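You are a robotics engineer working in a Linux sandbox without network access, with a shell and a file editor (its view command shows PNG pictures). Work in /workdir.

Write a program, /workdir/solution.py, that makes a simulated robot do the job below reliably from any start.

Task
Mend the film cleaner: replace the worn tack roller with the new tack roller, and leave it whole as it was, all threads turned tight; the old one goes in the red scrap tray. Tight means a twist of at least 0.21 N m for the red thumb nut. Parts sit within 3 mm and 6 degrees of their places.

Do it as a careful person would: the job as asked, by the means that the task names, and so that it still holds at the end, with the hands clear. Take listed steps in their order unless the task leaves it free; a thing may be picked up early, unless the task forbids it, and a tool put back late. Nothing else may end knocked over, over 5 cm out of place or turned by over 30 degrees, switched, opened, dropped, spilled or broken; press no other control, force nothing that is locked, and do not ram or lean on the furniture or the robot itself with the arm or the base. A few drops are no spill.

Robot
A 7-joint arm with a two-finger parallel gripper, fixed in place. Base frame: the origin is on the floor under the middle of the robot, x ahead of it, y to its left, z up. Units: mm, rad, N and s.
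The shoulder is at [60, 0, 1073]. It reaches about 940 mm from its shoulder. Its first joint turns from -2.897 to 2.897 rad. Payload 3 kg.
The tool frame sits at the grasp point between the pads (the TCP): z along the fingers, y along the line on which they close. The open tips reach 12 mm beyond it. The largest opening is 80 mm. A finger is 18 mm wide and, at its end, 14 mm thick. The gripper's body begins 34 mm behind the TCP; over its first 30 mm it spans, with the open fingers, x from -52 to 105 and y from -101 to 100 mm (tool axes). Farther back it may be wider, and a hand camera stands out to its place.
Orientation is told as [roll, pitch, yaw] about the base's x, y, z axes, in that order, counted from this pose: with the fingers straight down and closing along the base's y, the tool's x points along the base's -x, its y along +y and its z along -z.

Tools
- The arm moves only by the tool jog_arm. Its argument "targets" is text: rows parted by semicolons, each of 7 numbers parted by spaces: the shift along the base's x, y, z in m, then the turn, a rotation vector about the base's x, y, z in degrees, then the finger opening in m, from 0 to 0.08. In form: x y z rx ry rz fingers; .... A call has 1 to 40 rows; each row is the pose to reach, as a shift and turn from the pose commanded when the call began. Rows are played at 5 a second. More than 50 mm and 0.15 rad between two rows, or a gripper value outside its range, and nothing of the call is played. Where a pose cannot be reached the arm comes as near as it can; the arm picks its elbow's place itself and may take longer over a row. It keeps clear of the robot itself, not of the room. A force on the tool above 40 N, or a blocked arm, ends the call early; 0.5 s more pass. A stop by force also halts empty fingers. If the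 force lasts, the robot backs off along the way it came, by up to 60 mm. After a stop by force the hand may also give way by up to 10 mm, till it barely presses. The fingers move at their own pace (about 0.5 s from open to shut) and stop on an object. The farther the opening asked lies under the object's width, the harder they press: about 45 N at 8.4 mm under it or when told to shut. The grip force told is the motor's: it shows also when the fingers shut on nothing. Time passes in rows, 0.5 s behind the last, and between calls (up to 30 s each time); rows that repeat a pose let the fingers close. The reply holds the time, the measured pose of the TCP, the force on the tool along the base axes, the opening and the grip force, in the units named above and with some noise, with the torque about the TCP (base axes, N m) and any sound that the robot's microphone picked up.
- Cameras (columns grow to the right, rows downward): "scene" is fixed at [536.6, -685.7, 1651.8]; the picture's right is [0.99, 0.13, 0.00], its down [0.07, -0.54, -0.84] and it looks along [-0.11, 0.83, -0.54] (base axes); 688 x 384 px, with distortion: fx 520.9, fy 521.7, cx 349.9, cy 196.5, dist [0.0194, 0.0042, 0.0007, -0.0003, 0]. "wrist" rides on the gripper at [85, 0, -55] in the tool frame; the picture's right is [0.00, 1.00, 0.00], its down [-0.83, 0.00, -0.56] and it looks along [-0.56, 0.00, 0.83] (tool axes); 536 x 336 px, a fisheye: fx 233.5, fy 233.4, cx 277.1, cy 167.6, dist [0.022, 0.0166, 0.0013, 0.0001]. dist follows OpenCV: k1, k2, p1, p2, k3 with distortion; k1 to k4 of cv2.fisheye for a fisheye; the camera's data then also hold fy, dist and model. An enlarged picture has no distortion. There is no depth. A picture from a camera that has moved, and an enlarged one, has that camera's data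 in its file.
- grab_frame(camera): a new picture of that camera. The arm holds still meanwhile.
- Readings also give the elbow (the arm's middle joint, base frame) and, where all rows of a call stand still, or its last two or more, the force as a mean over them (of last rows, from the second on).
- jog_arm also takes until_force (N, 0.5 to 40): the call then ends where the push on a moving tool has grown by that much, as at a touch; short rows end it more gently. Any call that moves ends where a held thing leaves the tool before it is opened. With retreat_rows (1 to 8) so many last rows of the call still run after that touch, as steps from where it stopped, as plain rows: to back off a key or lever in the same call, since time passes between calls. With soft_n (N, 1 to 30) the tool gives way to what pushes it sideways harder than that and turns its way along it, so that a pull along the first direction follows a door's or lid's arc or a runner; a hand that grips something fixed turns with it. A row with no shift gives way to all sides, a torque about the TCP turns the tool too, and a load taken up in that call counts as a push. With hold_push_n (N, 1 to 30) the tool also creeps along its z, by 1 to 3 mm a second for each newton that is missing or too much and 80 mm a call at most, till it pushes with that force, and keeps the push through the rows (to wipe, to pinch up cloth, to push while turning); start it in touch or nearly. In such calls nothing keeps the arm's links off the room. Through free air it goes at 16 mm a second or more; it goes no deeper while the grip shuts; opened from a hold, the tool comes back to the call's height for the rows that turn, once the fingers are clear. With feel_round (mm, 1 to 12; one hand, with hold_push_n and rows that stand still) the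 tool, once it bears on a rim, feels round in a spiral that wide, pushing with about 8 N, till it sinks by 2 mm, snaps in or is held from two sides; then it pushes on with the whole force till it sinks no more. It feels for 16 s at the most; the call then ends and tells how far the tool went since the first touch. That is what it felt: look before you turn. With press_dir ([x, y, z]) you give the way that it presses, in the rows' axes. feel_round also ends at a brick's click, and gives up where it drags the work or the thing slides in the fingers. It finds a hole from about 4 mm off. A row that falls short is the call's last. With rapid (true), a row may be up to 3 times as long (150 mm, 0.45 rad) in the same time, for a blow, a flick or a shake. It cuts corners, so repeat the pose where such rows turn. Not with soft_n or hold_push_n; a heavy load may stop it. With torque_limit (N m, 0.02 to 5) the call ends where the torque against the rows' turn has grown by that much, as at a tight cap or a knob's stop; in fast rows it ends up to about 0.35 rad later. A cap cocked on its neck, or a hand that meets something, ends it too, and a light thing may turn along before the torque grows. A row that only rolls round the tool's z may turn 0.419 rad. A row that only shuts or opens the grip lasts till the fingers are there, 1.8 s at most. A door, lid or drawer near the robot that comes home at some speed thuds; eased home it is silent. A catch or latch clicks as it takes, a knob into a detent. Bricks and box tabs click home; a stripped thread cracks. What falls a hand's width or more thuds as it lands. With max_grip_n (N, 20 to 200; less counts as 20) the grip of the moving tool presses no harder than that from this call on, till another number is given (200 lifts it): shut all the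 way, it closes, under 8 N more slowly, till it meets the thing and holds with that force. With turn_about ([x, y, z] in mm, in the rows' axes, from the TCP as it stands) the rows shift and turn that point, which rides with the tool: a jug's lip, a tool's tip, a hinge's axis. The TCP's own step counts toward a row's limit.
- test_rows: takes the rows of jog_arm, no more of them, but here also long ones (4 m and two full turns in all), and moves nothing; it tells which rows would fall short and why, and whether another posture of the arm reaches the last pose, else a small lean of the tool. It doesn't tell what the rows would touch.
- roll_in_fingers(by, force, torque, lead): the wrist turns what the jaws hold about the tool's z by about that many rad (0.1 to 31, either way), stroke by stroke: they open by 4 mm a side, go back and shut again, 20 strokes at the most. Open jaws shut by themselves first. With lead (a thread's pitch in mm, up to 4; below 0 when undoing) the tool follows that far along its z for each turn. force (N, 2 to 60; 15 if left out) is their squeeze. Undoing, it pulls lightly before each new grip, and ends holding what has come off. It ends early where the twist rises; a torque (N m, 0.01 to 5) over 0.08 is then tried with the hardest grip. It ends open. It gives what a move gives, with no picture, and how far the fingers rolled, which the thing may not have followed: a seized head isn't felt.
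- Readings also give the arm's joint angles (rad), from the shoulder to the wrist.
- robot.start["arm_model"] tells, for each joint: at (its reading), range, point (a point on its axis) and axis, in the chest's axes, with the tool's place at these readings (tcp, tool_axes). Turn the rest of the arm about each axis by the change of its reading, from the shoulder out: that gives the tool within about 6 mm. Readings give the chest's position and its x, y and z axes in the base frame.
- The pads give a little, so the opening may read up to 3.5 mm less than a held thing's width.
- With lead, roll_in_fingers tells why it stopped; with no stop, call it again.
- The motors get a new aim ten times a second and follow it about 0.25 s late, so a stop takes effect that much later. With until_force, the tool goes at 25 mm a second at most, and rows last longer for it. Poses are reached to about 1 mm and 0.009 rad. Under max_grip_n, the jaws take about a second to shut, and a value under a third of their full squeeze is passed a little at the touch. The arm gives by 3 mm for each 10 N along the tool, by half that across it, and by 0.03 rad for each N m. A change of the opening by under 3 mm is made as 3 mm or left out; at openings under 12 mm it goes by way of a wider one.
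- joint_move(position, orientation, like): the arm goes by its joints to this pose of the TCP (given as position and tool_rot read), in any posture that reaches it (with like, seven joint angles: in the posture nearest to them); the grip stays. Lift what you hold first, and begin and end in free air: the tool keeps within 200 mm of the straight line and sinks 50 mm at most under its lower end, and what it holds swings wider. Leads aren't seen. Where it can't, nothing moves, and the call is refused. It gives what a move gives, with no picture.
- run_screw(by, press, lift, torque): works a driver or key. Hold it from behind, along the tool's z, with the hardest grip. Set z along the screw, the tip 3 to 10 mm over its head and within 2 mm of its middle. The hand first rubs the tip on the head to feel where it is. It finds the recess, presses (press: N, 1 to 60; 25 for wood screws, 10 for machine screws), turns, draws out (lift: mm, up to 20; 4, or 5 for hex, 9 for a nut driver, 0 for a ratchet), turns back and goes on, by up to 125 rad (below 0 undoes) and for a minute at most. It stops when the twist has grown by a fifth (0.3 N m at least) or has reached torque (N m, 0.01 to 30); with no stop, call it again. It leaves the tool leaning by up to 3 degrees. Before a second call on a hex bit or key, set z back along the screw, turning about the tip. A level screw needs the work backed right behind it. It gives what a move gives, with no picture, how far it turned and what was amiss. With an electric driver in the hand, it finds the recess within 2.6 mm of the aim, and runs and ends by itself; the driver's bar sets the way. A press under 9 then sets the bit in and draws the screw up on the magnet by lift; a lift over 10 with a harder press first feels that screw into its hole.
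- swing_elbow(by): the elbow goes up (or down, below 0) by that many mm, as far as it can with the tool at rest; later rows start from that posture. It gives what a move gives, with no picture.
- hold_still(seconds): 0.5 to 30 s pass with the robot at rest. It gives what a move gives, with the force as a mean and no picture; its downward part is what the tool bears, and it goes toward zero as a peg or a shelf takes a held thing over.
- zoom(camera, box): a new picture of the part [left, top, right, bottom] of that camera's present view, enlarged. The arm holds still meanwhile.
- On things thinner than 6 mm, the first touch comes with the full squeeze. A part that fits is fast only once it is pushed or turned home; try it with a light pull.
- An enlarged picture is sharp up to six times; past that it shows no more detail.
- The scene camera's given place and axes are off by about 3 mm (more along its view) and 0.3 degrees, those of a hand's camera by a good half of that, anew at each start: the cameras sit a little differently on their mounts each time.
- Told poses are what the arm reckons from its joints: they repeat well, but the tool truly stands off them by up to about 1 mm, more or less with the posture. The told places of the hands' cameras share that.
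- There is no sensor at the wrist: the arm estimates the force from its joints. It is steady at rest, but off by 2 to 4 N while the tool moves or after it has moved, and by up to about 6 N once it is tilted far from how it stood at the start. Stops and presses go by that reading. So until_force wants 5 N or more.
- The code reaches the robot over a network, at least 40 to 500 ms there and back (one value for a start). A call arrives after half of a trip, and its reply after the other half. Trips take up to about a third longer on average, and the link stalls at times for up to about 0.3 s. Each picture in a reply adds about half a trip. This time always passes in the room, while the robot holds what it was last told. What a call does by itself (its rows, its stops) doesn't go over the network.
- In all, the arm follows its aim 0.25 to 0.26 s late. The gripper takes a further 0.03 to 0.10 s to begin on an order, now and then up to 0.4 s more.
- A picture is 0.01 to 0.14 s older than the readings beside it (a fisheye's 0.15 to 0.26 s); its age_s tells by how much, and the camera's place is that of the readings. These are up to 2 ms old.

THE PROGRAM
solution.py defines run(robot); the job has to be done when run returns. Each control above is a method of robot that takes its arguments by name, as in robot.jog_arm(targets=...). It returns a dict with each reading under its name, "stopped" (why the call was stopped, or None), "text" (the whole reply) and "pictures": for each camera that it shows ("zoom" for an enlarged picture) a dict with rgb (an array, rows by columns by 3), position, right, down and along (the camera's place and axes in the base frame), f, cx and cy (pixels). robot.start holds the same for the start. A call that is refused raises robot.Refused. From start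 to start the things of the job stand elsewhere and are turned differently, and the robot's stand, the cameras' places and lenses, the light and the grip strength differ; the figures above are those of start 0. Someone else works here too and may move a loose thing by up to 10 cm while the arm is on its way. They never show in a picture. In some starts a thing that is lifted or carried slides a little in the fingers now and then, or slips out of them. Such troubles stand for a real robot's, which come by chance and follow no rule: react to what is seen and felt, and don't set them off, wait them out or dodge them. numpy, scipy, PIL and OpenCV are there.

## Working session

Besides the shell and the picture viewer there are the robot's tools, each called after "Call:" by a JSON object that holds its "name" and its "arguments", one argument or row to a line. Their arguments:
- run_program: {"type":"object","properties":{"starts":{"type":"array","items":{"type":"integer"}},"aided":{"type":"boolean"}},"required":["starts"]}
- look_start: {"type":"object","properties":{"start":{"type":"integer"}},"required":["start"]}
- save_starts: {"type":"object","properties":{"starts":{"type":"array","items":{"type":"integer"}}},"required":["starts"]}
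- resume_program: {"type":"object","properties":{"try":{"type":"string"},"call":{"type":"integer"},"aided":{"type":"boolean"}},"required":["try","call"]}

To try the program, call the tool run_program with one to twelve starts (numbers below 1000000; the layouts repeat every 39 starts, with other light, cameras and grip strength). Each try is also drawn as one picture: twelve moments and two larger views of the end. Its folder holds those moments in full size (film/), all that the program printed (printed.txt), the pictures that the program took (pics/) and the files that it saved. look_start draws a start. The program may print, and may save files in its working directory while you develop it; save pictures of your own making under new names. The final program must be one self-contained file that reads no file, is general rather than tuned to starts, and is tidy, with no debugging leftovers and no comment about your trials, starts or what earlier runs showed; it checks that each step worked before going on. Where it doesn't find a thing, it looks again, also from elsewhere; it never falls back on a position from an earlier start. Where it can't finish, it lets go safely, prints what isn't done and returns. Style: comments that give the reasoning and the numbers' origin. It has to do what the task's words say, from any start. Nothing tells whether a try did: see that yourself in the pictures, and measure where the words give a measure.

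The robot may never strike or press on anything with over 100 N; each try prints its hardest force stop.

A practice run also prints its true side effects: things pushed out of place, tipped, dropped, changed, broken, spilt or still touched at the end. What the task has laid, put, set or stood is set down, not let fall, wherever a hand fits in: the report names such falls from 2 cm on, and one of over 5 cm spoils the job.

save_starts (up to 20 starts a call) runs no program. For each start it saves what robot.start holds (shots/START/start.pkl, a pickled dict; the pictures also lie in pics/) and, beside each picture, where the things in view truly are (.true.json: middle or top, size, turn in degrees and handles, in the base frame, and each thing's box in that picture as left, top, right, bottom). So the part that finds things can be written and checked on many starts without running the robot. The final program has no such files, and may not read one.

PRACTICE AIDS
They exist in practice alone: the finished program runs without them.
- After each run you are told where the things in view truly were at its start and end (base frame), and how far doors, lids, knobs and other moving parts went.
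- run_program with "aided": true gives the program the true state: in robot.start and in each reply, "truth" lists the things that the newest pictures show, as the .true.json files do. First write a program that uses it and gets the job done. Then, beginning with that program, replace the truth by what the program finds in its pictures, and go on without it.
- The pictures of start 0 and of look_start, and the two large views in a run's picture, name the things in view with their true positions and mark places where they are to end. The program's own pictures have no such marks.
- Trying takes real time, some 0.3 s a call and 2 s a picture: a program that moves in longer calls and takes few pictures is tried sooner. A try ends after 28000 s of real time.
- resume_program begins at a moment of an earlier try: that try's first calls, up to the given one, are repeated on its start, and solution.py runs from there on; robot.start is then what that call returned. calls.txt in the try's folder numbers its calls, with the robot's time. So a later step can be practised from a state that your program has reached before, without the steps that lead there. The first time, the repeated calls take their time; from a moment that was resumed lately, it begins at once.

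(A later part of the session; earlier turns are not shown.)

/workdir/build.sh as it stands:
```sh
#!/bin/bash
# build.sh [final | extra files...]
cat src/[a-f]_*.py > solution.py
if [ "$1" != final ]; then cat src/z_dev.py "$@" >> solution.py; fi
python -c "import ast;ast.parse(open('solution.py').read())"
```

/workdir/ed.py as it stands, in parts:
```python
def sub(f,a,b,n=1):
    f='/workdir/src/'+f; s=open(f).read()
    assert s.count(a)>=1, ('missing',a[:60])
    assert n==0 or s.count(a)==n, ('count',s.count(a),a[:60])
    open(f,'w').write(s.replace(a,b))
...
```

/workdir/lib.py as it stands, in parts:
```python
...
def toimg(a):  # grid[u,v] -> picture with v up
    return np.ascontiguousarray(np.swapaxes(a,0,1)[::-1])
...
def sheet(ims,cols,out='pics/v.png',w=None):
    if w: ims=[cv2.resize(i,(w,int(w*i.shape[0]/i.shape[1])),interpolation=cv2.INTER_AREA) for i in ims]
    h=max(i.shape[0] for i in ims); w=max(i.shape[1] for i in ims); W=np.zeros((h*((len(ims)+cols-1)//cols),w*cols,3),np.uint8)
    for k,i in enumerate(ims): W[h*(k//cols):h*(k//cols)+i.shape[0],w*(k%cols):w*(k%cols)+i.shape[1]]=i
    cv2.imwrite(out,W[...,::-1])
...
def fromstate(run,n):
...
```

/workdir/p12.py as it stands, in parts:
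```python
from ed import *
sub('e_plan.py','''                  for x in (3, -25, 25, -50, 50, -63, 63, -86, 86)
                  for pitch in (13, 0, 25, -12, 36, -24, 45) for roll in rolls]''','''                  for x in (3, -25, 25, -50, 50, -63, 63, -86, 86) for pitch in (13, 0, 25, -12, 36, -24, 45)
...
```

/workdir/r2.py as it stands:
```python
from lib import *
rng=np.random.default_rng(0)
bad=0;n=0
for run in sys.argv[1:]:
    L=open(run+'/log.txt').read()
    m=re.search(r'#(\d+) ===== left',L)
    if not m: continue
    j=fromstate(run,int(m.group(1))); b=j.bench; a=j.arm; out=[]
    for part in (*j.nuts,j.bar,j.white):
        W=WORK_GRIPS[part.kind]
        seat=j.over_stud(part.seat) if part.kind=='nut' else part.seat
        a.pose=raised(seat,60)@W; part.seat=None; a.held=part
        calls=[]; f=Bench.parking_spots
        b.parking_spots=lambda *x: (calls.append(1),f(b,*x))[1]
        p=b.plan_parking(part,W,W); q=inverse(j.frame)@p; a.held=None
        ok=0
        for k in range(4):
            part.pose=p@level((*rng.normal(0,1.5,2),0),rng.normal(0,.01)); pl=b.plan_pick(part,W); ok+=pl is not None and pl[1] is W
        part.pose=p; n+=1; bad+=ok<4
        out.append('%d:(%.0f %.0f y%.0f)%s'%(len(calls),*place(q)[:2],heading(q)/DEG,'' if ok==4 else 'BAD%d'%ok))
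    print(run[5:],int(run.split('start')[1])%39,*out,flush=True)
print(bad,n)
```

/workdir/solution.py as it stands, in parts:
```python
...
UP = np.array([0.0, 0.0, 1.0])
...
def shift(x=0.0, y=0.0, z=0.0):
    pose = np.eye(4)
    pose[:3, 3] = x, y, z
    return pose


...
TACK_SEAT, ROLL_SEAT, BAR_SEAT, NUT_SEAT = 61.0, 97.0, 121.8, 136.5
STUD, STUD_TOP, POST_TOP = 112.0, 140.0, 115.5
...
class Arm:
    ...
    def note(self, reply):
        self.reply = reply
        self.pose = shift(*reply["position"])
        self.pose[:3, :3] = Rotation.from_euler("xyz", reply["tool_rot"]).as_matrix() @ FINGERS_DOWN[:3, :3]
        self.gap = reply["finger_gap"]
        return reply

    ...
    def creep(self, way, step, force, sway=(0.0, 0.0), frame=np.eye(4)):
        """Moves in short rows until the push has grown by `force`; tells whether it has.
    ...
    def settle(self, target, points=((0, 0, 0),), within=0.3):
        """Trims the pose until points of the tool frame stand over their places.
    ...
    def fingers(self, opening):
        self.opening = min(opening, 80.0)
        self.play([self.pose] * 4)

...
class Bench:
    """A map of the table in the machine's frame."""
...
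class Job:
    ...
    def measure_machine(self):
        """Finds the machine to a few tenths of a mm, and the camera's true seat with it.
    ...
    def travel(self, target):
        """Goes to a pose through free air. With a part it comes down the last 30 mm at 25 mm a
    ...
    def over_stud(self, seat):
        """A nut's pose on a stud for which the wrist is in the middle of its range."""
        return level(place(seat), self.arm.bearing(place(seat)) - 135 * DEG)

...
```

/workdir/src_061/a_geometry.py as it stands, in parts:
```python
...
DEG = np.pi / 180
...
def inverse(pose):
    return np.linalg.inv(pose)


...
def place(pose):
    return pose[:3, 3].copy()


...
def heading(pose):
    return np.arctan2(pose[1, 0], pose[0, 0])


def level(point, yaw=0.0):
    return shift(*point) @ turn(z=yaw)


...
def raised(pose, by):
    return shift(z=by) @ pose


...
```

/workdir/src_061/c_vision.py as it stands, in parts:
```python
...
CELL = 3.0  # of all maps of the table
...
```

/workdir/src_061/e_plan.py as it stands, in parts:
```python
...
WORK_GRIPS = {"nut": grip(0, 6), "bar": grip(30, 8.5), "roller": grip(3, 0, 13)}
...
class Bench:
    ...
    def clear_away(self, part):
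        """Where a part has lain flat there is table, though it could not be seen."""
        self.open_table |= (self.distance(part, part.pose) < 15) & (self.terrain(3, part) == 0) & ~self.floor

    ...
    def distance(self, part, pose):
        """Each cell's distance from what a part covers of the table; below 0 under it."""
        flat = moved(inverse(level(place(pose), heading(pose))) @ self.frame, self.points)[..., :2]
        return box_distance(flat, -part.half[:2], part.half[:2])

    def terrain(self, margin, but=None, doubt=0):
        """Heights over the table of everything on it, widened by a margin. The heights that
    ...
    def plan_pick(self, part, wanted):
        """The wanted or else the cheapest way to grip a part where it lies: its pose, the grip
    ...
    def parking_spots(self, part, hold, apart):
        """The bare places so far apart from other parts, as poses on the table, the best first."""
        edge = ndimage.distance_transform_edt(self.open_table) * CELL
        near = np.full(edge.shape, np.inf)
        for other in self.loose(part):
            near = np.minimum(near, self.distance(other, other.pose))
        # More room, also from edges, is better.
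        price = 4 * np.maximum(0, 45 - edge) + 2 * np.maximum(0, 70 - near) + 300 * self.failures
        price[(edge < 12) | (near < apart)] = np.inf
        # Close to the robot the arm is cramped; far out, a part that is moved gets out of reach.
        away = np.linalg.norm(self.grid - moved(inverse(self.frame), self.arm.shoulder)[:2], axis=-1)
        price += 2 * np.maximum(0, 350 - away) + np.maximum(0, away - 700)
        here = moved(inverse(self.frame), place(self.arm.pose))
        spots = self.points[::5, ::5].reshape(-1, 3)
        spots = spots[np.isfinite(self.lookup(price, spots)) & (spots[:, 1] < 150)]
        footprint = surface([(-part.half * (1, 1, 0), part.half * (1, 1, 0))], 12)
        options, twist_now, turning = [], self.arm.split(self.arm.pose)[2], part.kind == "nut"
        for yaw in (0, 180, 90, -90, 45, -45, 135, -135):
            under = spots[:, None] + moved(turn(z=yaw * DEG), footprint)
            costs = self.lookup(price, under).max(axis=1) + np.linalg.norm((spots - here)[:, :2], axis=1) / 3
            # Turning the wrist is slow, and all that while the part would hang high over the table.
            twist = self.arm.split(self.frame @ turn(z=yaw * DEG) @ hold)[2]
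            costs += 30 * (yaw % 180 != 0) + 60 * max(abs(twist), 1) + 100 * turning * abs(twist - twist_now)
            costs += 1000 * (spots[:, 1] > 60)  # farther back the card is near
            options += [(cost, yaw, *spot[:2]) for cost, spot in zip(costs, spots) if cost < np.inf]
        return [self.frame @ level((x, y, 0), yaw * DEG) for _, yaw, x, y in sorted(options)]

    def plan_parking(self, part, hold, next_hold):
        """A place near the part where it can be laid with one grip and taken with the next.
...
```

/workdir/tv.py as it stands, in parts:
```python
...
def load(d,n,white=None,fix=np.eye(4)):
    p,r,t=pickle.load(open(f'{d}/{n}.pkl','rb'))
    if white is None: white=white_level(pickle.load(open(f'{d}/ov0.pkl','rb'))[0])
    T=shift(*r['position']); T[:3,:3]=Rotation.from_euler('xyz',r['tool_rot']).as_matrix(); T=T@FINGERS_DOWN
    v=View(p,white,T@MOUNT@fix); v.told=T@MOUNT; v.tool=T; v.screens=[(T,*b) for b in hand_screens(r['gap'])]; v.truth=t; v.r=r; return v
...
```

```bash
cd /workdir && python - <<'P'
from ed import *
sub('e_plan.py','''        price[(edge < 12) | (near < apart)] = np.inf
''','''        price[(edge < 12) | (near < apart)] = np.inf
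        # Should it slip when it is taken up again, a nut or a roller bounces; the flat bar stays put.
        price += 5 * np.maximum(0, 90 - ndimage.distance_transform_edt(~self.floor) * CELL) * (part.kind != "bar")
''')
P
cat > s2.py <<'P'
from lib import *
j=fromstate('runs/062_start652',157); b=j.bench; a=j.arm; p=j.new
b.clear_away(p)
p.pose=j.frame@level((-203.7,-147.2,18),82.1*DEG); b.clear_away(p)
pose,hold,_=b.plan_pick(p,WORK_GRIPS['roller']); a.pose=raised(pose@hold,15); a.held=p
q=inverse(j.frame)@b.plan_parking(p,hold,WORK_GRIPS['roller']); print(place(q),heading(q)/DEG)
im=np.dstack([b.open_table*120+np.minimum(b.terrain(0),135)]*3).astype(np.uint8); im[...,0][b.distance(p,j.frame@q)<0]=255
sheet([cv2.resize(toimg(im),None,fx=2,fy=2)],1)
P
python s2.py; (python r2.py runs/062_start6{48..59} runs/054_start6{36..41} > r2a.txt & python r2.py runs/054_start6{42..47} runs/049_start4{68..79} > r2b.txt; wait); cat r2a.txt r2b.txt
```

```text
[-450.  -90.   18.] -90.0
062_start648 24 1:(-180 -135 y-45) 1:(195 -120 y-45) 1:(75 -195 y0) 1:(330 -135 y-45)
062_start649 25 1:(-180 -135 y-45) 1:(195 -120 y-45) 1:(75 -195 y-0) 1:(-390 -90 y-90)
062_start650 26 1:(-240 -30 y-45) 1:(195 -120 y-45) 1:(-90 -165 y-0) 1:(-375 -120 y-0)
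062_start651 27 1:(-255 -135 y-45) 1:(360 -135 y-45) 1:(30 -210 y0) 1:(-405 -150 y0)
062_start652 28 1:(-180 -135 y-45) 1:(195 -120 y-45) 1:(75 -195 y0) 1:(-300 60 y0)
062_start653 29 1:(-240 -135 y-45) 1:(195 -120 y-45) 1:(-75 -195 y0) 1:(-390 -120 y0)
062_start654 30 1:(-180 -135 y-45) 1:(195 -120 y-45) 1:(75 -195 y0) 1:(-450 -90 y-90)
062_start655 31 1:(-330 -135 y-45) 1:(195 -120 y-45) 1:(75 -195 y-0) 1:(-375 -60 y-0)
062_start656 32 1:(-150 -150 y-45) 1:(195 -120 y-45) 1:(75 -195 y-0) 1:(-405 -90 y-90)
062_start657 33 1:(-240 -135 y-45) 1:(195 -120 y-45) 1:(-75 -195 y-0) 1:(-390 -105 y-0)
062_start658 34 1:(-210 -120 y-45) 1:(195 -120 y-45) 1:(75 -195 y-0) 1:(-390 -180 y-0)
062_start659 35 1:(-180 -135 y-45) 1:(195 -120 y-45) 1:(45 -210 y0) 1:(-345 -165 y0)
054_start636 12 1:(-255 -75 y-45) 1:(195 -120 y-45) 1:(-150 -180 y-0) 1:(-390 -105 y-45)
054_start637 13 1:(-270 -15 y-45) 1:(195 -120 y-45) 1:(75 -195 y-0) 1:(-345 15 y45)
054_start638 14 1:(-240 -75 y-45) 1:(195 -120 y-45) 1:(-150 -180 y0) 1:(-390 -105 y0)
054_start639 15 1:(-285 -135 y-45) 1:(195 -120 y-45) 1:(75 -195 y0) 1:(-390 -105 y-90)
054_start640 16 1:(-105 -150 y-0) 1:(150 -150 y-0) 1:(-315 -15 y45) 1:(300 -105 y180)
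054_start641 17 1:(-240 -60 y-45) 1:(195 -120 y-45) 1:(-90 -180 y0) 1:(-390 -135 y0)
0 72
054_start642 18 1:(-195 -135 y-45) 1:(165 -135 y-45) 1:(60 -210 y-0) 1:(-375 -150 y-0)
054_start643 19 1:(-180 -135 y-45) 1:(195 -120 y-45) 1:(75 -195 y-0) 1:(-345 -165 y-0)
054_start644 20 1:(-300 -135 y-45) 1:(195 -120 y-45) 1:(-75 -195 y180) 1:(-420 -90 y-90)
054_start645 21 1:(-195 -135 y-45) 1:(195 -120 y-45) 1:(75 -195 y0) 1:(-360 -135 y0)
054_start646 22 1:(-255 -75 y-45) 1:(345 15 y-45) 1:(-150 -180 y-0) 1:(-390 -75 y-90)
054_start647 23 1:(-255 -75 y-45) 1:(195 -120 y-45) 1:(-90 -180 y0) 1:(-375 15 y0)Traceback (most recent call last):
  File "/workdir/r2.py", line 5, in <module>
    L=open(run+'/log.txt').read()
      ~~~~^^^^^^^^^^^^^^^^
FileNotFoundError: [Errno 2] No such file or directory: 'runs/049_start468/log.txt'
```

View /workdir/pics/v.png

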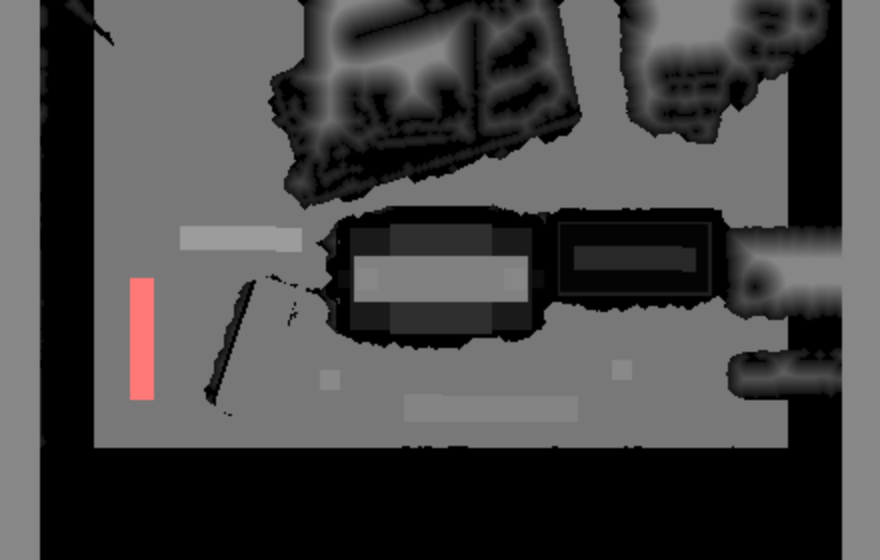

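```bash
cd /workdir && python - <<'P'
from ed import *
sub('e_plan.py','np.maximum(0, 90 - ndimage.distance_transform_edt(~self.floor)','np.maximum(0, 75 - ndimage.distance_transform_edt(~self.floor)')
P
python s2.py; (python r2.py runs/062_start6{48..59} runs/054_start6{36..43} > r2a.txt & python r2.py runs/054_start6{44..47} runs/052_start6* runs/051_start* > r2b.txt; wait); cat r2a.txt r2b.txt | cut -c5-
```

```text
[-450.  -90.   18.] -90.0
start648 24 1:(-165 -150 y-45) 1:(195 -120 y-45) 1:(75 -195 y0) 1:(330 -135 y-45)
start649 25 1:(-165 -150 y-45) 1:(195 -120 y-45) 1:(75 -195 y-0) 1:(-390 -105 y-90)
start650 26 1:(-240 -30 y-45) 1:(195 -120 y-45) 1:(-90 -165 y-0) 1:(-375 -120 y-0)
start651 27 1:(-165 -150 y-45) 1:(60 -165 y0) 1:(255 -210 y0) 1:(-315 -150 y0)
start652 28 1:(-165 -150 y-45) 1:(195 -120 y-45) 1:(75 -195 y0) 1:(-300 60 y0)
start653 29 1:(-165 -150 y-45) 1:(195 -120 y-45) 1:(75 -195 y0) 1:(-345 -135 y0)
start654 30 1:(-165 -150 y-45) 1:(195 -120 y-45) 1:(75 -195 y0) 1:(330 -165 y0)
start655 31 1:(-105 -165 y-45) 1:(195 -120 y-45) 1:(90 -195 y-0) 1:(-390 -165 y-0)
start656 32 1:(-150 -150 y-45) 1:(195 -120 y-45) 1:(75 -195 y-0) 1:(-405 -105 y-90)
start657 33 1:(-165 -150 y-45) 1:(195 -120 y-45) 1:(75 -195 y-0) 1:(-345 -120 y-0)
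start658 34 1:(-210 -120 y-45) 1:(195 -120 y-45) 1:(75 -195 y-0) 1:(-240 -195 y-0)
start659 35 1:(-165 -150 y-45) 1:(195 -120 y-45) 1:(45 -210 y0) 1:(-330 -165 y0)
start636 12 1:(-165 -150 y-45) 1:(195 -120 y-45) 1:(75 -195 y-0) 1:(-330 -150 y-0)
start637 13 1:(-90 -150 y-45) 1:(195 -120 y-45) 1:(75 -210 y-0) 1:(-300 -15 y-0)
start638 14 1:(-240 -75 y-45) 1:(195 -120 y-45) 1:(-150 -180 y0) 1:(-390 -105 y0)
start639 15 1:(-270 -150 y-45) 1:(195 -120 y-45) 1:(75 -195 y0) 1:(-390 -90 y0)
start640 16 1:(-105 -165 y-0) 1:(150 -150 y-0) 1:(-315 -15 y45) 1:(300 -105 y180)
start641 17 1:(-240 -60 y-45) 1:(195 -120 y-45) 1:(-90 -180 y0) 1:(-375 -150 y0)
start642 18 1:(-165 -150 y-45) 1:(165 -135 y-45) 1:(60 -210 y-0) 1:(-345 -165 y-0)
start643 19 1:(-165 -150 y-45) 1:(195 -120 y-45) 1:(75 -195 y-0) 1:(-315 -180 y-0)

start644 20 1:(-285 -150 y-45) 1:(195 -120 y-45) 1:(-75 -195 y180) 1:(-405 -105 y-90)
start645 21 1:(-165 -150 y-45) 1:(195 -120 y-45) 1:(75 -195 y0) 1:(-345 -150 y0)
start646 22 1:(-165 -150 y-45) 1:(15 -165 y-0) 1:(360 -60 y-90) 1:(-315 -75 y-0)
start647 23 1:(-165 -150 y-45) 1:(195 -120 y-45) 1:(75 -195 y0) 1:(-330 -75 y0)
start600 15 1:(-270 -150 y-45) 1:(195 -120 y-45) 1:(75 -195 y0) 1:(330 -165 y0)
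start605 20 1:(-285 -150 y-45) 1:(195 -120 y-45) 1:(-75 -195 y180) 1:(-405 -105 y-90)
start606 21 1:(-165 -150 y-45) 1:(195 -120 y-45) 1:(75 -195 y-0) 1:(-345 -150 y-0)
start608 23 1:(-165 -150 y-45) 1:(195 -120 y-45) 1:(75 -195 y-0) 1:(-330 -75 y-0)
start609 24 1:(-165 -150 y-45) 1:(195 -120 y-45) 1:(75 -195 y0) 1:(345 -135 y45)
start611 26 1:(-165 -150 y-45) 1:(180 -120 y-45) 1:(75 -195 y-0) 1:(-330 -75 y-0)Traceback (most recent call last):
  File "/workdir/r2.py", line 5, in <module>
    L=open(run+'/log.txt').read()
      ~~~~^^^^^^^^^^^^^^^^
FileNotFoundError: [Errno 2] No such file or directory: 'runs/051_start600/log.txt'
```

```bash
cd /workdir && ./build.sh final && awk 'length>120' solution.py; rm -rf src_063; cp -r src src_063; md5sum solution.py; tail -15 solution.py
```

```text
4deac66ed131f9c0bf7f6af0bec6c43c  solution.py
    """The part's two ends in the tool frame."""
    return moved(grasp, np.outer((-0.9, 0.9), part.half * (1, 0, 0)))


def run(robot):
    job = Job(robot)
    steps = job.steps()
    try:
        job.prepare()
        while steps:
            job.bring(*steps[0][1:])
            print(f"Done: {steps.pop(0)[0]}.")
    except (Mishap, robot.Refused) as trouble:
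        print(f"Stopped: {trouble}. Not done: {'; '.join(step[0] for step in steps)}.")
    job.finish()
```

Call:
{"name": "run_program", "arguments": {
  "starts": [660,661,662,663,664,665,666,667,668,669,670,671]
}}

```text
start 660: the program ran to its end; ended at 1467 s after 372 calls; force stops 0; side effects: none; picture: runs/063_start660/film.png
truly, at the start (base frame, mm): new tack roller middle [362.0, 820.0, 758.0], turned -110.0 degrees; white adhesive roll middle [435.0, 527.0, 837.0], turned -45.0 degrees; yellow bridge bar middle [435.0, 527.0, 862.0], turned -45.0 degrees; red thumb nut middle [356.0, 606.0, 877.0], turned -45.0 degrees; red thumb nut middle [514.0, 448.0, 877.0], turned -45.0 degrees; worn tack roller middle [435.0, 527.0, 801.0], turned -45.0 degrees; red scrap tray top [661.0, 343.0, 744.0], turned -45.0 degrees; red scrap tray middle [661.0, 343.0, 755.0], turned -45.0 degrees
truly, at the end (base frame, mm): new tack roller middle [435.0, 526.0, 801.0], turned 135.0 degrees; white adhesive roll middle [435.0, 526.0, 837.0], turned -45.0 degrees; yellow bridge bar middle [435.0, 527.0, 862.0], turned -45.0 degrees; red thumb nut middle [356.0, 606.0, 877.0], turned 88.0 degrees; red thumb nut middle [514.0, 448.0, 877.0], turned 76.0 degrees; worn tack roller middle [655.0, 336.0, 762.0], turned 135.0 degrees; red scrap tray top [661.0, 343.0, 744.0], turned -45.0 degrees; leaflet middle [644.0, 664.0, 873.0], turned -33.0 degrees
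Done: take off the left thumb nut.
Done: take off the right thumb nut.
Done: take off the bridge bar.
Done: take off the white adhesive roll.
Done: lay the worn tack roller in the tray.
Done: put in the new tack roller.
Done: put in the white adhesive roll.
Done: put in the bridge bar.
Done: tighten the left thumb nut.
Done: tighten the right thumb nut.

start 661: the program ran to its end; ended at 1523 s after 385 calls; force stops 0; side effects: none; picture: runs/063_start661/film.png
truly, at the start (base frame, mm): new tack roller middle [723.0, 249.0, 758.0], turned -139.0 degrees; white adhesive roll middle [730.0, -85.0, 837.0], turned -90.0 degrees; yellow bridge bar middle [730.0, -85.0, 862.0], turned -90.0 degrees; red thumb nut middle [730.0, 27.0, 877.0], turned -90.0 degrees; red thumb nut middle [730.0, -197.0, 877.0], turned -90.0 degrees; worn tack roller middle [730.0, -85.0, 801.0], turned -90.0 degrees; red scrap tray top [740.0, -287.0, 748.0], turned 178.0 degrees
truly, at the end (base frame, mm): new tack roller middle [730.0, -85.0, 801.0], turned -90.0 degrees; white adhesive roll middle [730.0, -84.0, 837.0], turned -90.0 degrees; yellow bridge bar middle [730.0, -84.0, 862.0], turned -90.0 degrees; red thumb nut middle [730.0, 27.0, 877.0], turned 36.0 degrees; red thumb nut middle [730.0, -197.0, 877.0], turned 43.0 degrees; worn tack roller middle [738.0, -295.0, 765.0], turned 176.0 degrees; red scrap tray top [739.0, -287.0, 748.0], turned 178.0 degrees; red scrap tray middle [739.0, -288.0, 759.0], turned 178.0 degrees
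Done: take off the left thumb nut.
Done: take off the right thumb nut.
Done: take off the bridge bar.
Done: take off the white adhesive roll.
Done: lay the worn tack roller in the tray.
Done: put in the new tack roller.
Done: put in the white adhesive roll.
Done: put in the bridge bar.
Done: tighten the left thumb nut.
Done: tighten the right thumb nut.

start 662: the program ran to its end; ended at 1564 s after 433 calls; force stops 0; side effects: none; picture: runs/063_start662/film.png
truly, at the start (base frame, mm): new tack roller middle [263.0, 662.0, 758.0], turned -122.0 degrees; white adhesive roll middle [506.0, 598.0, 837.0], turned -45.0 degrees; yellow bridge bar middle [506.0, 598.0, 862.0], turned -45.0 degrees; red thumb nut middle [426.0, 677.0, 877.0], turned -45.0 degrees; red thumb nut middle [585.0, 518.0, 877.0], turned -45.0 degrees; worn tack roller middle [506.0, 598.0, 801.0], turned -45.0 degrees; red scrap tray top [732.0, 414.0, 744.0], turned -45.0 degrees
truly, at the end (base frame, mm): new tack roller middle [505.0, 597.0, 801.0], turned 135.0 degrees; white adhesive roll middle [506.0, 598.0, 837.0], turned -45.0 degrees; yellow bridge bar middle [506.0, 597.0, 862.0], turned -45.0 degrees; red thumb nut middle [426.0, 677.0, 877.0], turned 54.0 degrees; red thumb nut middle [585.0, 518.0, 877.0], turned 85.0 degrees; worn tack roller middle [732.0, 414.0, 762.0], turned -45.0 degrees; red scrap tray top [731.0, 415.0, 744.0], turned -45.0 degrees
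Done: take off the left thumb nut.
Done: take off the right thumb nut.
Done: take off the bridge bar.
Done: take off the white adhesive roll.
Trying again: the worn tack roller is not in the fingers.
Done: lay the worn tack roller in the tray.
Trying again: the new tack roller is not in the fingers.
Done: put in the new tack roller.
Trying again: the white adhesive roll is not in the fingers.
Done: put in the white adhesive roll.
Done: put in the bridge bar.
Done: tighten the left thumb nut.
Done: tighten the right thumb nut.

start 663: the program ran to its end; ended at 1486 s after 388 calls; force stops 0; side effects: none; picture: runs/063_start663/film.png
truly, at the start (base frame, mm): new tack roller middle [142.0, 724.0, 758.0], turned -160.0 degrees; white adhesive roll middle [470.0, 491.0, 837.0], turned -45.0 degrees; yellow bridge bar middle [470.0, 491.0, 862.0], turned -45.0 degrees; red thumb nut middle [391.0, 571.0, 877.0], turned -45.0 degrees; red thumb nut middle [549.0, 412.0, 877.0], turned -45.0 degrees; worn tack roller middle [470.0, 491.0, 801.0], turned -45.0 degrees; red scrap tray top [697.0, 308.0, 744.0], turned -45.0 degrees
truly, at the end (base frame, mm): new tack roller middle [470.0, 491.0, 801.0], turned 135.0 degrees; white adhesive roll middle [470.0, 492.0, 837.0], turned -45.0 degrees; yellow bridge bar middle [471.0, 492.0, 862.0], turned -45.0 degrees; red thumb nut middle [391.0, 571.0, 877.0], turned 98.0 degrees; red thumb nut middle [549.0, 412.0, 877.0], turned 76.0 degrees; worn tack roller middle [698.0, 309.0, 762.0], turned -45.0 degrees; red scrap tray top [697.0, 308.0, 744.0], turned -45.0 degrees; leaflet middle [685.0, 622.0, 873.0], turned -37.0 degrees
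Done: take off the left thumb nut.
Done: take off the right thumb nut.
Done: take off the bridge bar.
Done: take off the white adhesive roll.
Done: lay the worn tack roller in the tray.
Trying again: something lies where the new tack roller was to go.
Done: put in the new tack roller.
Done: put in the white adhesive roll.
Done: put in the bridge bar.
Done: tighten the left thumb nut.
Done: tighten the right thumb nut.

start 664: the program ran to its end; ended at 1373 s after 349 calls; force stops 0; side effects: none; picture: runs/063_start664/film.png
truly, at the start (base frame, mm): new tack roller middle [279.0, 711.0, 758.0], turned -150.0 degrees; white adhesive roll middle [541.0, 562.0, 837.0], turned -45.0 degrees; yellow bridge bar middle [541.0, 562.0, 862.0], turned -45.0 degrees; red thumb nut middle [462.0, 641.0, 877.0], turned -45.0 degrees; red thumb nut middle [620.0, 483.0, 877.0], turned -45.0 degrees; worn tack roller middle [541.0, 562.0, 801.0], turned -45.0 degrees; red scrap tray top [767.0, 378.0, 744.0], turned -45.0 degrees
truly, at the end (base frame, mm): new tack roller middle [541.0, 562.0, 801.0], turned -45.0 degrees; white adhesive roll middle [541.0, 562.0, 837.0], turned -45.0 degrees; yellow bridge bar middle [541.0, 562.0, 862.0], turned -45.0 degrees; red thumb nut middle [462.0, 641.0, 877.0], turned 61.0 degrees; red thumb nut middle [620.0, 483.0, 877.0], turned 75.0 degrees; worn tack roller middle [767.0, 378.0, 762.0], turned -38.0 degrees; red scrap tray top [767.0, 378.0, 744.0], turned -45.0 degrees; leaflet middle [678.0, 752.0, 873.0], turned -50.0 degrees
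Done: take off the left thumb nut.
Done: take off the right thumb nut.
Done: take off the bridge bar.
Done: take off the white adhesive roll.
Done: lay the worn tack roller in the tray.
Done: put in the new tack roller.
Done: put in the white adhesive roll.
Done: put in the bridge bar.
Done: tighten the left thumb nut.
Done: tighten the right thumb nut.

start 665: the program ran to its end; ended at 1386 s after 348 calls; force stops 0; side effects: none; picture: runs/063_start665/film.png
truly, at the start (base frame, mm): new tack roller middle [318.0, 797.0, 758.0], turned -128.0 degrees; white adhesive roll middle [506.0, 598.0, 837.0], turned -45.0 degrees; yellow bridge bar middle [506.0, 598.0, 862.0], turned -45.0 degrees; red thumb nut middle [426.0, 677.0, 877.0], turned -45.0 degrees; red thumb nut middle [585.0, 518.0, 877.0], turned -45.0 degrees; worn tack roller middle [506.0, 598.0, 801.0], turned -45.0 degrees; red scrap tray top [732.0, 414.0, 744.0], turned -45.0 degrees
truly, at the end (base frame, mm): new tack roller middle [505.0, 597.0, 801.0], turned 135.0 degrees; white adhesive roll middle [506.0, 597.0, 837.0], turned -45.0 degrees; yellow bridge bar middle [506.0, 598.0, 862.0], turned -45.0 degrees; red thumb nut middle [426.0, 677.0, 877.0], turned 49.0 degrees; red thumb nut middle [585.0, 518.0, 877.0], turned 86.0 degrees; worn tack roller middle [733.0, 413.0, 762.0], turned -45.0 degrees; red scrap tray top [732.0, 414.0, 744.0], turned -45.0 degrees
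Done: take off the left thumb nut.
Done: take off the right thumb nut.
Done: take off the bridge bar.
Done: take off the white adhesive roll.
Done: lay the worn tack roller in the tray.
Done: put in the new tack roller.
Done: put in the white adhesive roll.
Done: put in the bridge bar.
Done: tighten the left thumb nut.
Done: tighten the right thumb nut.

start 666: the program ran to its end; ended at 1414 s after 356 calls; force stops 0; side effects: none; picture: runs/063_start666/film.png
truly, at the start (base frame, mm): new tack roller middle [297.0, 751.0, 758.0], turned -50.0 degrees; white adhesive roll middle [470.0, 491.0, 837.0], turned -45.0 degrees; yellow bridge bar middle [470.0, 491.0, 862.0], turned -45.0 degrees; red thumb nut middle [391.0, 571.0, 877.0], turned -45.0 degrees; red thumb nut middle [549.0, 412.0, 877.0], turned -45.0 degrees; worn tack roller middle [470.0, 491.0, 801.0], turned -45.0 degrees; red scrap tray top [697.0, 308.0, 744.0], turned -45.0 degrees
truly, at the end (base frame, mm): new tack roller middle [470.0, 492.0, 801.0], turned -45.0 degrees; white adhesive roll middle [470.0, 492.0, 837.0], turned -45.0 degrees; yellow bridge bar middle [471.0, 492.0, 862.0], turned -45.0 degrees; red thumb nut middle [391.0, 571.0, 877.0], turned 108.0 degrees; red thumb nut middle [549.0, 412.0, 877.0], turned 76.0 degrees; worn tack roller middle [689.0, 301.0, 762.0], turned -45.0 degrees; red scrap tray top [697.0, 308.0, 744.0], turned -45.0 degrees
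Done: take off the left thumb nut.
Done: take off the right thumb nut.
Done: take off the bridge bar.
Done: take off the white adhesive roll.
Done: lay the worn tack roller in the tray.
Done: put in the new tack roller.
Done: put in the white adhesive roll.
Done: put in the bridge bar.
Done: tighten the left thumb nut.
Done: tighten the right thumb nut.

start 667: the program ran to its end; ended at 1538 s after 350 calls; force stops 0; side effects: none; picture: runs/063_start667/film.png
truly, at the start (base frame, mm): new tack roller middle [364.0, 534.0, 758.0], turned -89.0 degrees; white adhesive roll middle [576.0, 456.0, 837.0], turned -45.0 degrees; yellow bridge bar middle [576.0, 456.0, 862.0], turned -45.0 degrees; red thumb nut middle [497.0, 535.0, 877.0], turned -45.0 degrees; red thumb nut middle [655.0, 377.0, 877.0], turned -45.0 degrees; worn tack roller middle [576.0, 456.0, 801.0], turned -45.0 degrees; red scrap tray top [803.0, 272.0, 744.0], turned -45.0 degrees
truly, at the end (base frame, mm): new tack roller middle [576.0, 456.0, 801.0], turned 135.0 degrees; white adhesive roll middle [576.0, 456.0, 837.0], turned -45.0 degrees; yellow bridge bar middle [577.0, 457.0, 862.0], turned -45.0 degrees; red thumb nut middle [497.0, 535.0, 877.0], turned 97.0 degrees; red thumb nut middle [655.0, 377.0, 877.0], turned 78.0 degrees; worn tack roller middle [803.0, 273.0, 762.0], turned -52.0 degrees; red scrap tray top [803.0, 272.0, 744.0], turned -45.0 degrees
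Done: take off the left thumb nut.
Done: take off the right thumb nut.
Done: take off the bridge bar.
Done: take off the white adhesive roll.
Done: lay the worn tack roller in the tray.
Done: put in the new tack roller.
Done: put in the white adhesive roll.
Done: put in the bridge bar.
Done: tighten the left thumb nut.
Done: tighten the right thumb nut.

start 668: the program ran to its end; ended at 1632 s after 468 calls; force stops 0; side effects: none; picture: runs/063_start668/film.png
truly, at the start (base frame, mm): new tack roller middle [889.0, 235.0, 758.0], turned 13.0 degrees; white adhesive roll middle [730.0, 15.0, 837.0], turned -90.0 degrees; yellow bridge bar middle [730.0, 15.0, 862.0], turned -90.0 degrees; red thumb nut middle [730.0, 127.0, 877.0], turned -90.0 degrees; red thumb nut middle [730.0, -97.0, 877.0], turned -90.0 degrees; worn tack roller middle [730.0, 15.0, 801.0], turned -90.0 degrees; red scrap tray top [760.0, -275.0, 744.0], turned -90.0 degrees
truly, at the end (base frame, mm): new tack roller middle [730.0, 16.0, 801.0], turned -90.0 degrees; white adhesive roll middle [730.0, 15.0, 837.0], turned -90.0 degrees; yellow bridge bar middle [731.0, 16.0, 862.0], turned -90.0 degrees; red thumb nut middle [730.0, 127.0, 877.0], turned 21.0 degrees; red thumb nut middle [730.0, -97.0, 877.0], turned -151.0 degrees; worn tack roller middle [758.0, -274.0, 762.0], turned -90.0 degrees; red scrap tray top [761.0, -274.0, 744.0], turned -90.0 degrees
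Done: take off the left thumb nut.
Done: take off the right thumb nut.
Done: take off the bridge bar.
Done: take off the white adhesive roll.
Done: lay the worn tack roller in the tray.
Done: put in the new tack roller.
Done: put in the white adhesive roll.
Done: put in the bridge bar.
Done: tighten the left thumb nut.
Trying again: the right thumb nut is not in the fingers.
Trying again: the right thumb nut is not in the fingers.
Done: tighten the right thumb nut.

start 669: the program ran to its end; ended at 1463 s after 382 calls; force stops 0; side effects: none; picture: runs/063_start669/film.png
truly, at the start (base frame, mm): new tack roller middle [263.0, 770.0, 758.0], turned -75.0 degrees; white adhesive roll middle [506.0, 527.0, 837.0], turned -45.0 degrees; yellow bridge bar middle [506.0, 527.0, 862.0], turned -45.0 degrees; red thumb nut middle [426.0, 606.0, 877.0], turned -45.0 degrees; red thumb nut middle [585.0, 448.0, 877.0], turned -45.0 degrees; worn tack roller middle [506.0, 527.0, 801.0], turned -45.0 degrees; red scrap tray top [732.0, 343.0, 744.0], turned -45.0 degrees
truly, at the end (base frame, mm): new tack roller middle [505.0, 527.0, 801.0], turned -45.0 degrees; white adhesive roll middle [506.0, 527.0, 837.0], turned -45.0 degrees; yellow bridge bar middle [506.0, 527.0, 862.0], turned -45.0 degrees; red thumb nut middle [426.0, 606.0, 877.0], turned 112.0 degrees; red thumb nut middle [585.0, 448.0, 877.0], turned 78.0 degrees; worn tack roller middle [726.0, 336.0, 762.0], turned 135.0 degrees; red scrap tray top [732.0, 343.0, 744.0], turned -45.0 degrees
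Done: take off the left thumb nut.
Done: take off the right thumb nut.
Done: take off the bridge bar.
Done: take off the white adhesive roll.
Done: lay the worn tack roller in the tray.
Done: put in the new tack roller.
Done: put in the white adhesive roll.
Done: put in the bridge bar.
Done: tighten the left thumb nut.
Done: tighten the right thumb nut.

start 670: the program ran to its end; ended at 1529 s after 364 calls; force stops 0; side effects: none; picture: runs/063_start670/film.png
truly, at the start (base frame, mm): new tack roller middle [340.0, 808.0, 758.0], turned -167.0 degrees; white adhesive roll middle [541.0, 491.0, 837.0], turned -45.0 degrees; yellow bridge bar middle [541.0, 491.0, 862.0], turned -45.0 degrees; red thumb nut middle [462.0, 571.0, 877.0], turned -45.0 degrees; red thumb nut middle [620.0, 412.0, 877.0], turned -45.0 degrees; worn tack roller middle [541.0, 491.0, 801.0], turned -45.0 degrees; red scrap tray top [767.0, 308.0, 744.0], turned -45.0 degrees
truly, at the end (base frame, mm): new tack roller middle [540.0, 491.0, 801.0], turned 135.0 degrees; white adhesive roll middle [541.0, 492.0, 837.0], turned -45.0 degrees; yellow bridge bar middle [541.0, 492.0, 862.0], turned -45.0 degrees; red thumb nut middle [462.0, 571.0, 877.0], turned 69.0 degrees; red thumb nut middle [620.0, 412.0, 877.0], turned 70.0 degrees; worn tack roller middle [768.0, 308.0, 762.0], turned -52.0 degrees; red scrap tray top [767.0, 308.0, 744.0], turned -45.0 degrees
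Done: take off the left thumb nut.
Done: take off the right thumb nut.
Done: take off the bridge bar.
Done: take off the white adhesive roll.
Done: lay the worn tack roller in the tray.
Done: put in the new tack roller.
Done: put in the white adhesive roll.
Done: put in the bridge bar.
Done: tighten the left thumb nut.
Done: tighten the right thumb nut.

start 671: the program ran to its end; ended at 1381 s after 354 calls; force stops 0; side effects: none; picture: runs/063_start671/film.png
truly, at the start (base frame, mm): new tack roller middle [293.0, 495.0, 758.0], turned -77.0 degrees; white adhesive roll middle [576.0, 385.0, 837.0], turned -45.0 degrees; yellow bridge bar middle [576.0, 385.0, 862.0], turned -45.0 degrees; red thumb nut middle [497.0, 465.0, 877.0], turned -45.0 degrees; red thumb nut middle [655.0, 306.0, 877.0], turned -45.0 degrees; worn tack roller middle [576.0, 385.0, 801.0], turned -45.0 degrees; red scrap tray top [803.0, 202.0, 744.0], turned -45.0 degrees
truly, at the end (base frame, mm): new tack roller middle [576.0, 386.0, 801.0], turned -45.0 degrees; white adhesive roll middle [576.0, 386.0, 837.0], turned -45.0 degrees; yellow bridge bar middle [576.0, 385.0, 862.0], turned -45.0 degrees; red thumb nut middle [497.0, 465.0, 877.0], turned 63.0 degrees; red thumb nut middle [655.0, 306.0, 877.0], turned 73.0 degrees; worn tack roller middle [803.0, 201.0, 762.0], turned -52.0 degrees; red scrap tray top [803.0, 202.0, 744.0], turned -45.0 degrees; leaflet middle [710.0, 612.0, 873.0], turned -56.0 degrees
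Done: take off the left thumb nut.
Done: take off the right thumb nut.
Done: take off the bridge bar.
Done: take off the white adhesive roll.
Done: lay the worn tack roller in the tray.
Done: put in the new tack roller.
Done: put in the white adhesive roll.
Done: put in the bridge bar.
Done: tighten the left thumb nut.
Done: tighten the right thumb nut.
```

View /workdir/runs/063_start668/film.png

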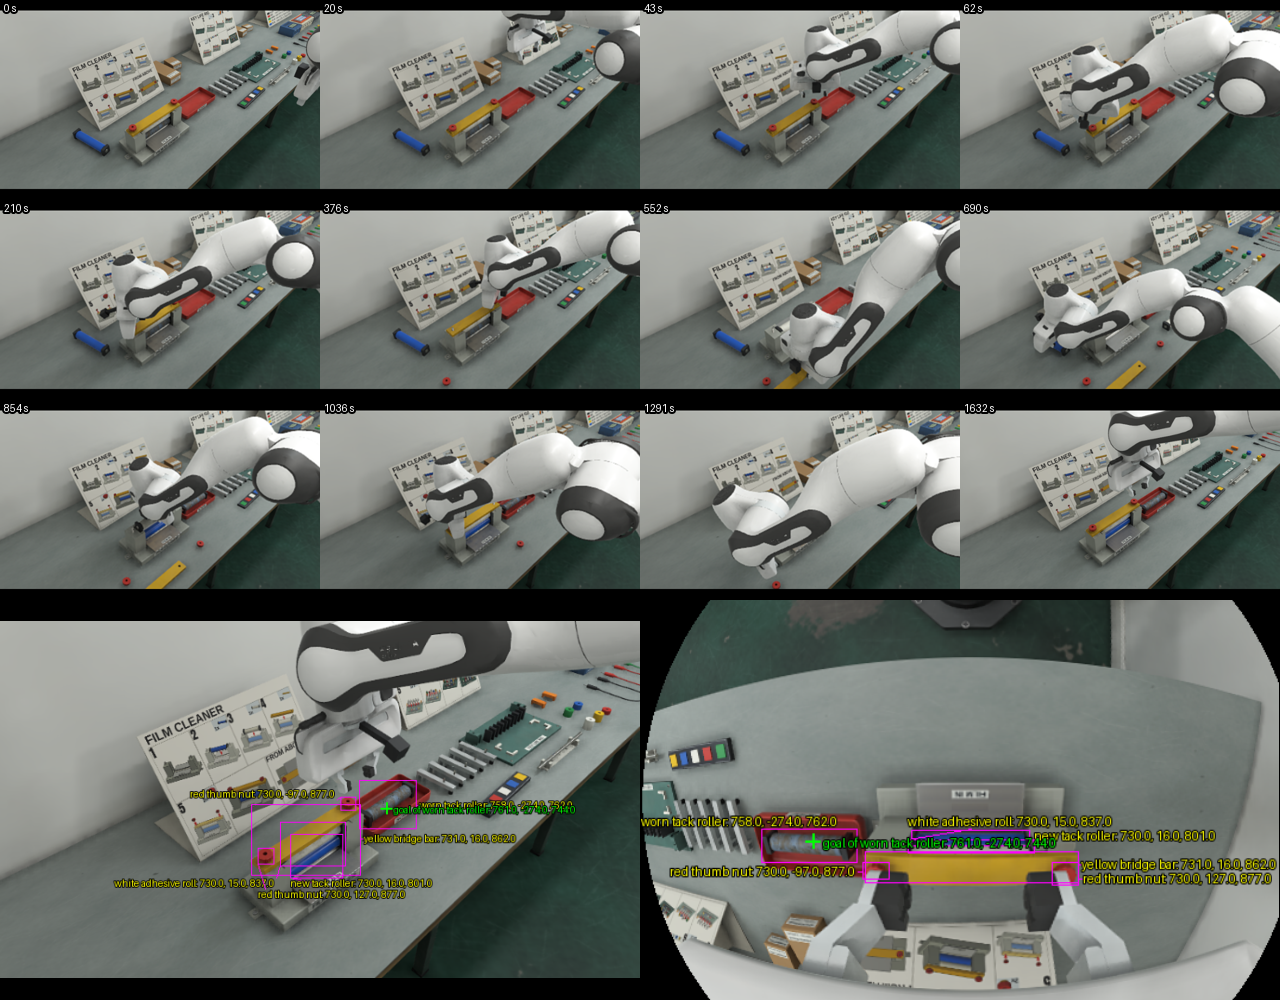

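```bash
cd /workdir && grep -l "wrist_torque" *.py | xargs ls -lt | head -5; f=$(grep -l "wrist_torque" *.py | xargs ls -t | head -1); cat $f | head -60; for s in 669 665 668; do tail -12 runs/063_start$s/calls.txt | tr '\n' ';'; echo; done; ls runs/063_start669 runs/063_start669/pics | head -12
```

```text
-rw-r--r-- 1 agent agent 1428 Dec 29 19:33 x3.py
-rw-r--r-- 1 agent agent 1538 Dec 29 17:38 x2.py
-rw-r--r-- 1 agent agent  630 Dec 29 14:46 e11.py
-rw-r--r-- 1 agent agent  788 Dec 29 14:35 e10.py
-rw-r--r-- 1 agent agent 3985 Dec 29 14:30 dev.py

def _exp(j, nut):
    arm = j.arm
    seat = j.over_stud(j.seats[nut]); tool = seat @ WORK_GRIPS['nut']
    def yaw(r=None):
        for cam in ('wrist', 'scene'):
            T = [t for t in arm.robot.grab_frame(camera=cam)['truth'] if 'thumb' in t['name'] and np.linalg.norm(np.array(t['centre']) - place(seat)) < 30]
            if T: return T[0]['yaw']
        return np.nan
    def sweep(d, n, tag, y0):
        out = []
        for _ in range(n):
            r = arm.note(arm.robot.jog_arm(targets=f'0 0 0 0 0 {-d} 0; 0 0 0 0 0 {-d} 0'))
            out.append('%.0f:%.2f' % ((yaw() - y0 + 180) % 360 - 180, r['wrist_torque'][2]))
        L('EXP', tag, ' '.join(out))
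    arm.opening = 51; j.travel(raised(tool, 40)); arm.settle(raised(tool, 40)); y0 = yaw(); arm.creep(UP * -40, 2, 10); arm.fingers(0)
    L('EXP start', y0, yaw(), arm.gap, arm.reply['grip_force'])
    sweep(2, 30, 'on', y0); sweep(-2, 34, 'off', y0)
    arm.fingers(45); arm.creep(UP * 40, 5, 20)
_fin = Job.finish
def _finish(j):
    _fin(j)
    for n in j.nuts: _exp(j, n)
Job.finish = _finish
_eh = Job.ease_home
def _ease(j, nut):
    def yaw():
        T = [t for t in j.arm.robot.grab_frame(camera='wrist')['truth'] if 'thumb' in t['name'] and np.linalg.norm(np.array(t['centre']) - place(nut.seat)) < 30]
        return T[0]['yaw'] if T else np.nan
    a = yaw(); _eh(j, nut); L('EASE', yaw() - a, 'hand', uv(j.arm.pose))
Job.ease_home = _ease
371 1431.6 s jog_arm;372 1443.6 s roll_in_fingers;373 1445.0 s jog_arm;374 1446.7 s jog_arm;375 1451.8 s jog_arm;376 1453.4 s jog_arm;377 1455.2 s jog_arm;378 1457.2 s jog_arm;379 1458.4 s hold_still;380 1458.5 s grab_frame;381 1460.0 s jog_arm;382 1463.4 s jog_arm;
337 1354.2 s jog_arm;338 1366.2 s roll_in_fingers;339 1368.6 s jog_arm;340 1370.2 s jog_arm;341 1374.3 s jog_arm;342 1376.0 s jog_arm;343 1377.8 s jog_arm;344 1379.9 s jog_arm;345 1381.0 s hold_still;346 1381.0 s grab_frame;347 1382.5 s jog_arm;348 1385.8 s jog_arm;
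457 1612.5 s jog_arm;458 1613.6 s jog_arm;459 1614.5 s jog_arm;460 1616.2 s jog_arm;461 1620.8 s jog_arm;462 1622.4 s jog_arm;463 1624.3 s jog_arm;464 1626.1 s jog_arm;465 1627.2 s hold_still;466 1627.3 s grab_frame;467 1629.0 s jog_arm;468 1632.4 s jog_arm;
runs/063_start669:
calls.txt
film
film.png
pics
printed.txt
solution.py

runs/063_start669/pics:
000_scene.json
000_scene.png
000_wrist.json
```

```bash
cd /workdir && cp solution.py final_063.py && cat > t_torque.py <<'P'

def _exp(j, nut):
    arm = j.arm
    seat = j.over_stud(j.seats[nut]); tool = seat @ WORK_GRIPS['nut']
    def yaw():
        for cam in ('wrist', 'scene'):
            T = [t for t in arm.robot.grab_frame(camera=cam)['truth'] if 'thumb' in t['name'] and 'centre' in t and np.linalg.norm(np.array(t['centre']) - place(seat)) < 30]
            if T: return T[0]['yaw']
        return np.nan
    def sweep(d, n, tag, y0):
        out = []
        for _ in range(n):
            r = arm.note(arm.robot.jog_arm(targets=f'0 0 0 0 0 {-d} 0; 0 0 0 0 0 {-d} 0'))
            out.append('%.0f:%.2f' % ((yaw() - y0 + 180) % 360 - 180, r['wrist_torque'][2]))
        print(nut.name, tag, ' '.join(out))
    arm.opening = 51; j.travel(raised(tool, 40)); arm.settle(raised(tool, 40)); y0 = yaw(); arm.creep(UP * -40, 2, 10); arm.fingers(0)
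    print('start yaw', y0, 'gripped', yaw(), 'torque', arm.reply['wrist_torque'][2])
    sweep(2, 14, 'on', y0); sweep(-2, 22, 'off', y0)
    arm.fingers(45); arm.creep(UP * 40, 5, 20)
def run(robot):
    j = Job(robot)
    j.measure_machine()
    j.bench = Bench(j.arm, j.frame, [])
    for n, x in zip(j.nuts, (-STUD, STUD)):
        j.seats[n] = j.frame @ shift(x, 0, NUT_SEAT); _exp(j, n)
P
cat final_063.py t_torque.py > solution.py; python - <<'P'
import pickle,glob
d=pickle.load(open(glob.glob('/workdir/shots/*/start.pkl')[0],'rb')); print(list(d))
P
```

```text
['stopped', 'text', 't', 'position', 'tool_rot', 'force', 'wrist_torque', 'finger_gap', 'grip_force', 'joint angles', 'elbow', 'chest position', 'chest axes', 'pictures', 'arm_model']
```

Call:
{"name": "resume_program", "arguments": {
  "try": "063_start669",
  "call": 382,
  "aided": true
}}

```text
start 669: the program ran to its end; ended at 1647 s after 199 calls; force stops 0; side effects: none; picture: runs/064_start669/film.png
truly, at the start (base frame, mm): new tack roller middle [263.0, 770.0, 758.0], turned -75.0 degrees; white adhesive roll middle [506.0, 527.0, 837.0], turned -45.0 degrees; yellow bridge bar middle [506.0, 527.0, 862.0], turned -45.0 degrees; red thumb nut middle [426.0, 606.0, 877.0], turned -45.0 degrees; red thumb nut middle [585.0, 448.0, 877.0], turned -45.0 degrees; worn tack roller middle [506.0, 527.0, 801.0], turned -45.0 degrees; red scrap tray top [732.0, 343.0, 744.0], turned -45.0 degrees
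truly, at the end (base frame, mm): new tack roller middle [505.0, 527.0, 801.0], turned -45.0 degrees; white adhesive roll middle [506.0, 527.0, 837.0], turned -45.0 degrees; yellow bridge bar middle [506.0, 527.0, 862.0], turned -45.0 degrees; red thumb nut middle [426.0, 606.0, 877.0], turned 134.0 degrees; red thumb nut middle [585.0, 448.0, 877.0], turned 115.0 degrees; worn tack roller middle [726.0, 336.0, 762.0], turned 135.0 degrees; red scrap tray top [732.0, 343.0, 744.0], turned -45.0 degrees; red scrap tray middle [732.0, 343.0, 755.0], turned -45.0 degrees; leaflet middle [654.0, 794.0, 873.0], turned -56.0 degrees; test lever middle [834.0, 205.0, 759.0], turned -44.0 degrees; test lever middle [869.0, 169.0, 759.0], turned -47.0 degrees; pack of adhesive rolls middle [990.0, 502.0, 765.0], turned -42.0 degrees
start yaw 112.0 gripped 112.0 torque -0.17
left thumb nut on 0:0.07 0:-0.06 0:0.02 -1:0.32 -2:0.41 -3:0.42 -5:0.31 -6:0.29 -8:0.33 -9:0.34 -11:0.18 -12:0.44 -13:0.53 -13:0.43
left thumb nut off -13:-0.31 -13:0.10 -13:-0.30 -13:-0.46 -12:-0.51 -12:-0.62 -10:-0.53 -8:-0.18 -6:-0.35 -5:-0.53 -2:-0.36 0:-0.23 1:-0.43 4:-0.33 6:-0.21 8:-0.26 11:-0.24 13:0.03 15:-0.07 17:-0.12 19:-0.13 21:-0.05
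start yaw 78.0 gripped 78.0 torque -0.16
right thumb nut on 0:0.56 0:0.39 0:0.29 -1:0.14 -1:0.09 -1:0.21 -1:-0.15 -1:0.13 -1:-0.08 -1:-0.10 -1:0.11 -1:0.31 -1:0.50 -2:0.55
right thumb nut off -2:-0.27 -2:-0.30 -1:-0.50 0:-0.54 2:-0.51 4:-0.45 6:-0.43 7:-0.10 10:-0.34 12:-0.16 13:-0.24 16:-0.14 18:-0.05 20:-0.16 22:-0.03 24:-0.12 26:-0.20 29:-0.09 31:-0.09 33:-0.12 35:-0.08 37:-0.13
```

```bash
cd /workdir && md5sum solution.py final_063.py runs/063_start665/solution.py && tail -7 solution.py && ls runs | tail -3
```

```text
fb6bcade282778be8be9f9af206ac0f3  solution.py
4deac66ed131f9c0bf7f6af0bec6c43c  final_063.py
4deac66ed131f9c0bf7f6af0bec6c43c  runs/063_start665/solution.py
    arm.fingers(45); arm.creep(UP * 40, 5, 20)
def run(robot):
    j = Job(robot)
    j.measure_machine()
    j.bench = Bench(j.arm, j.frame, [])
    for n, x in zip(j.nuts, (-STUD, STUD)):
        j.seats[n] = j.frame @ shift(x, 0, NUT_SEAT); _exp(j, n)
063_start670
063_start671
064_start669
```

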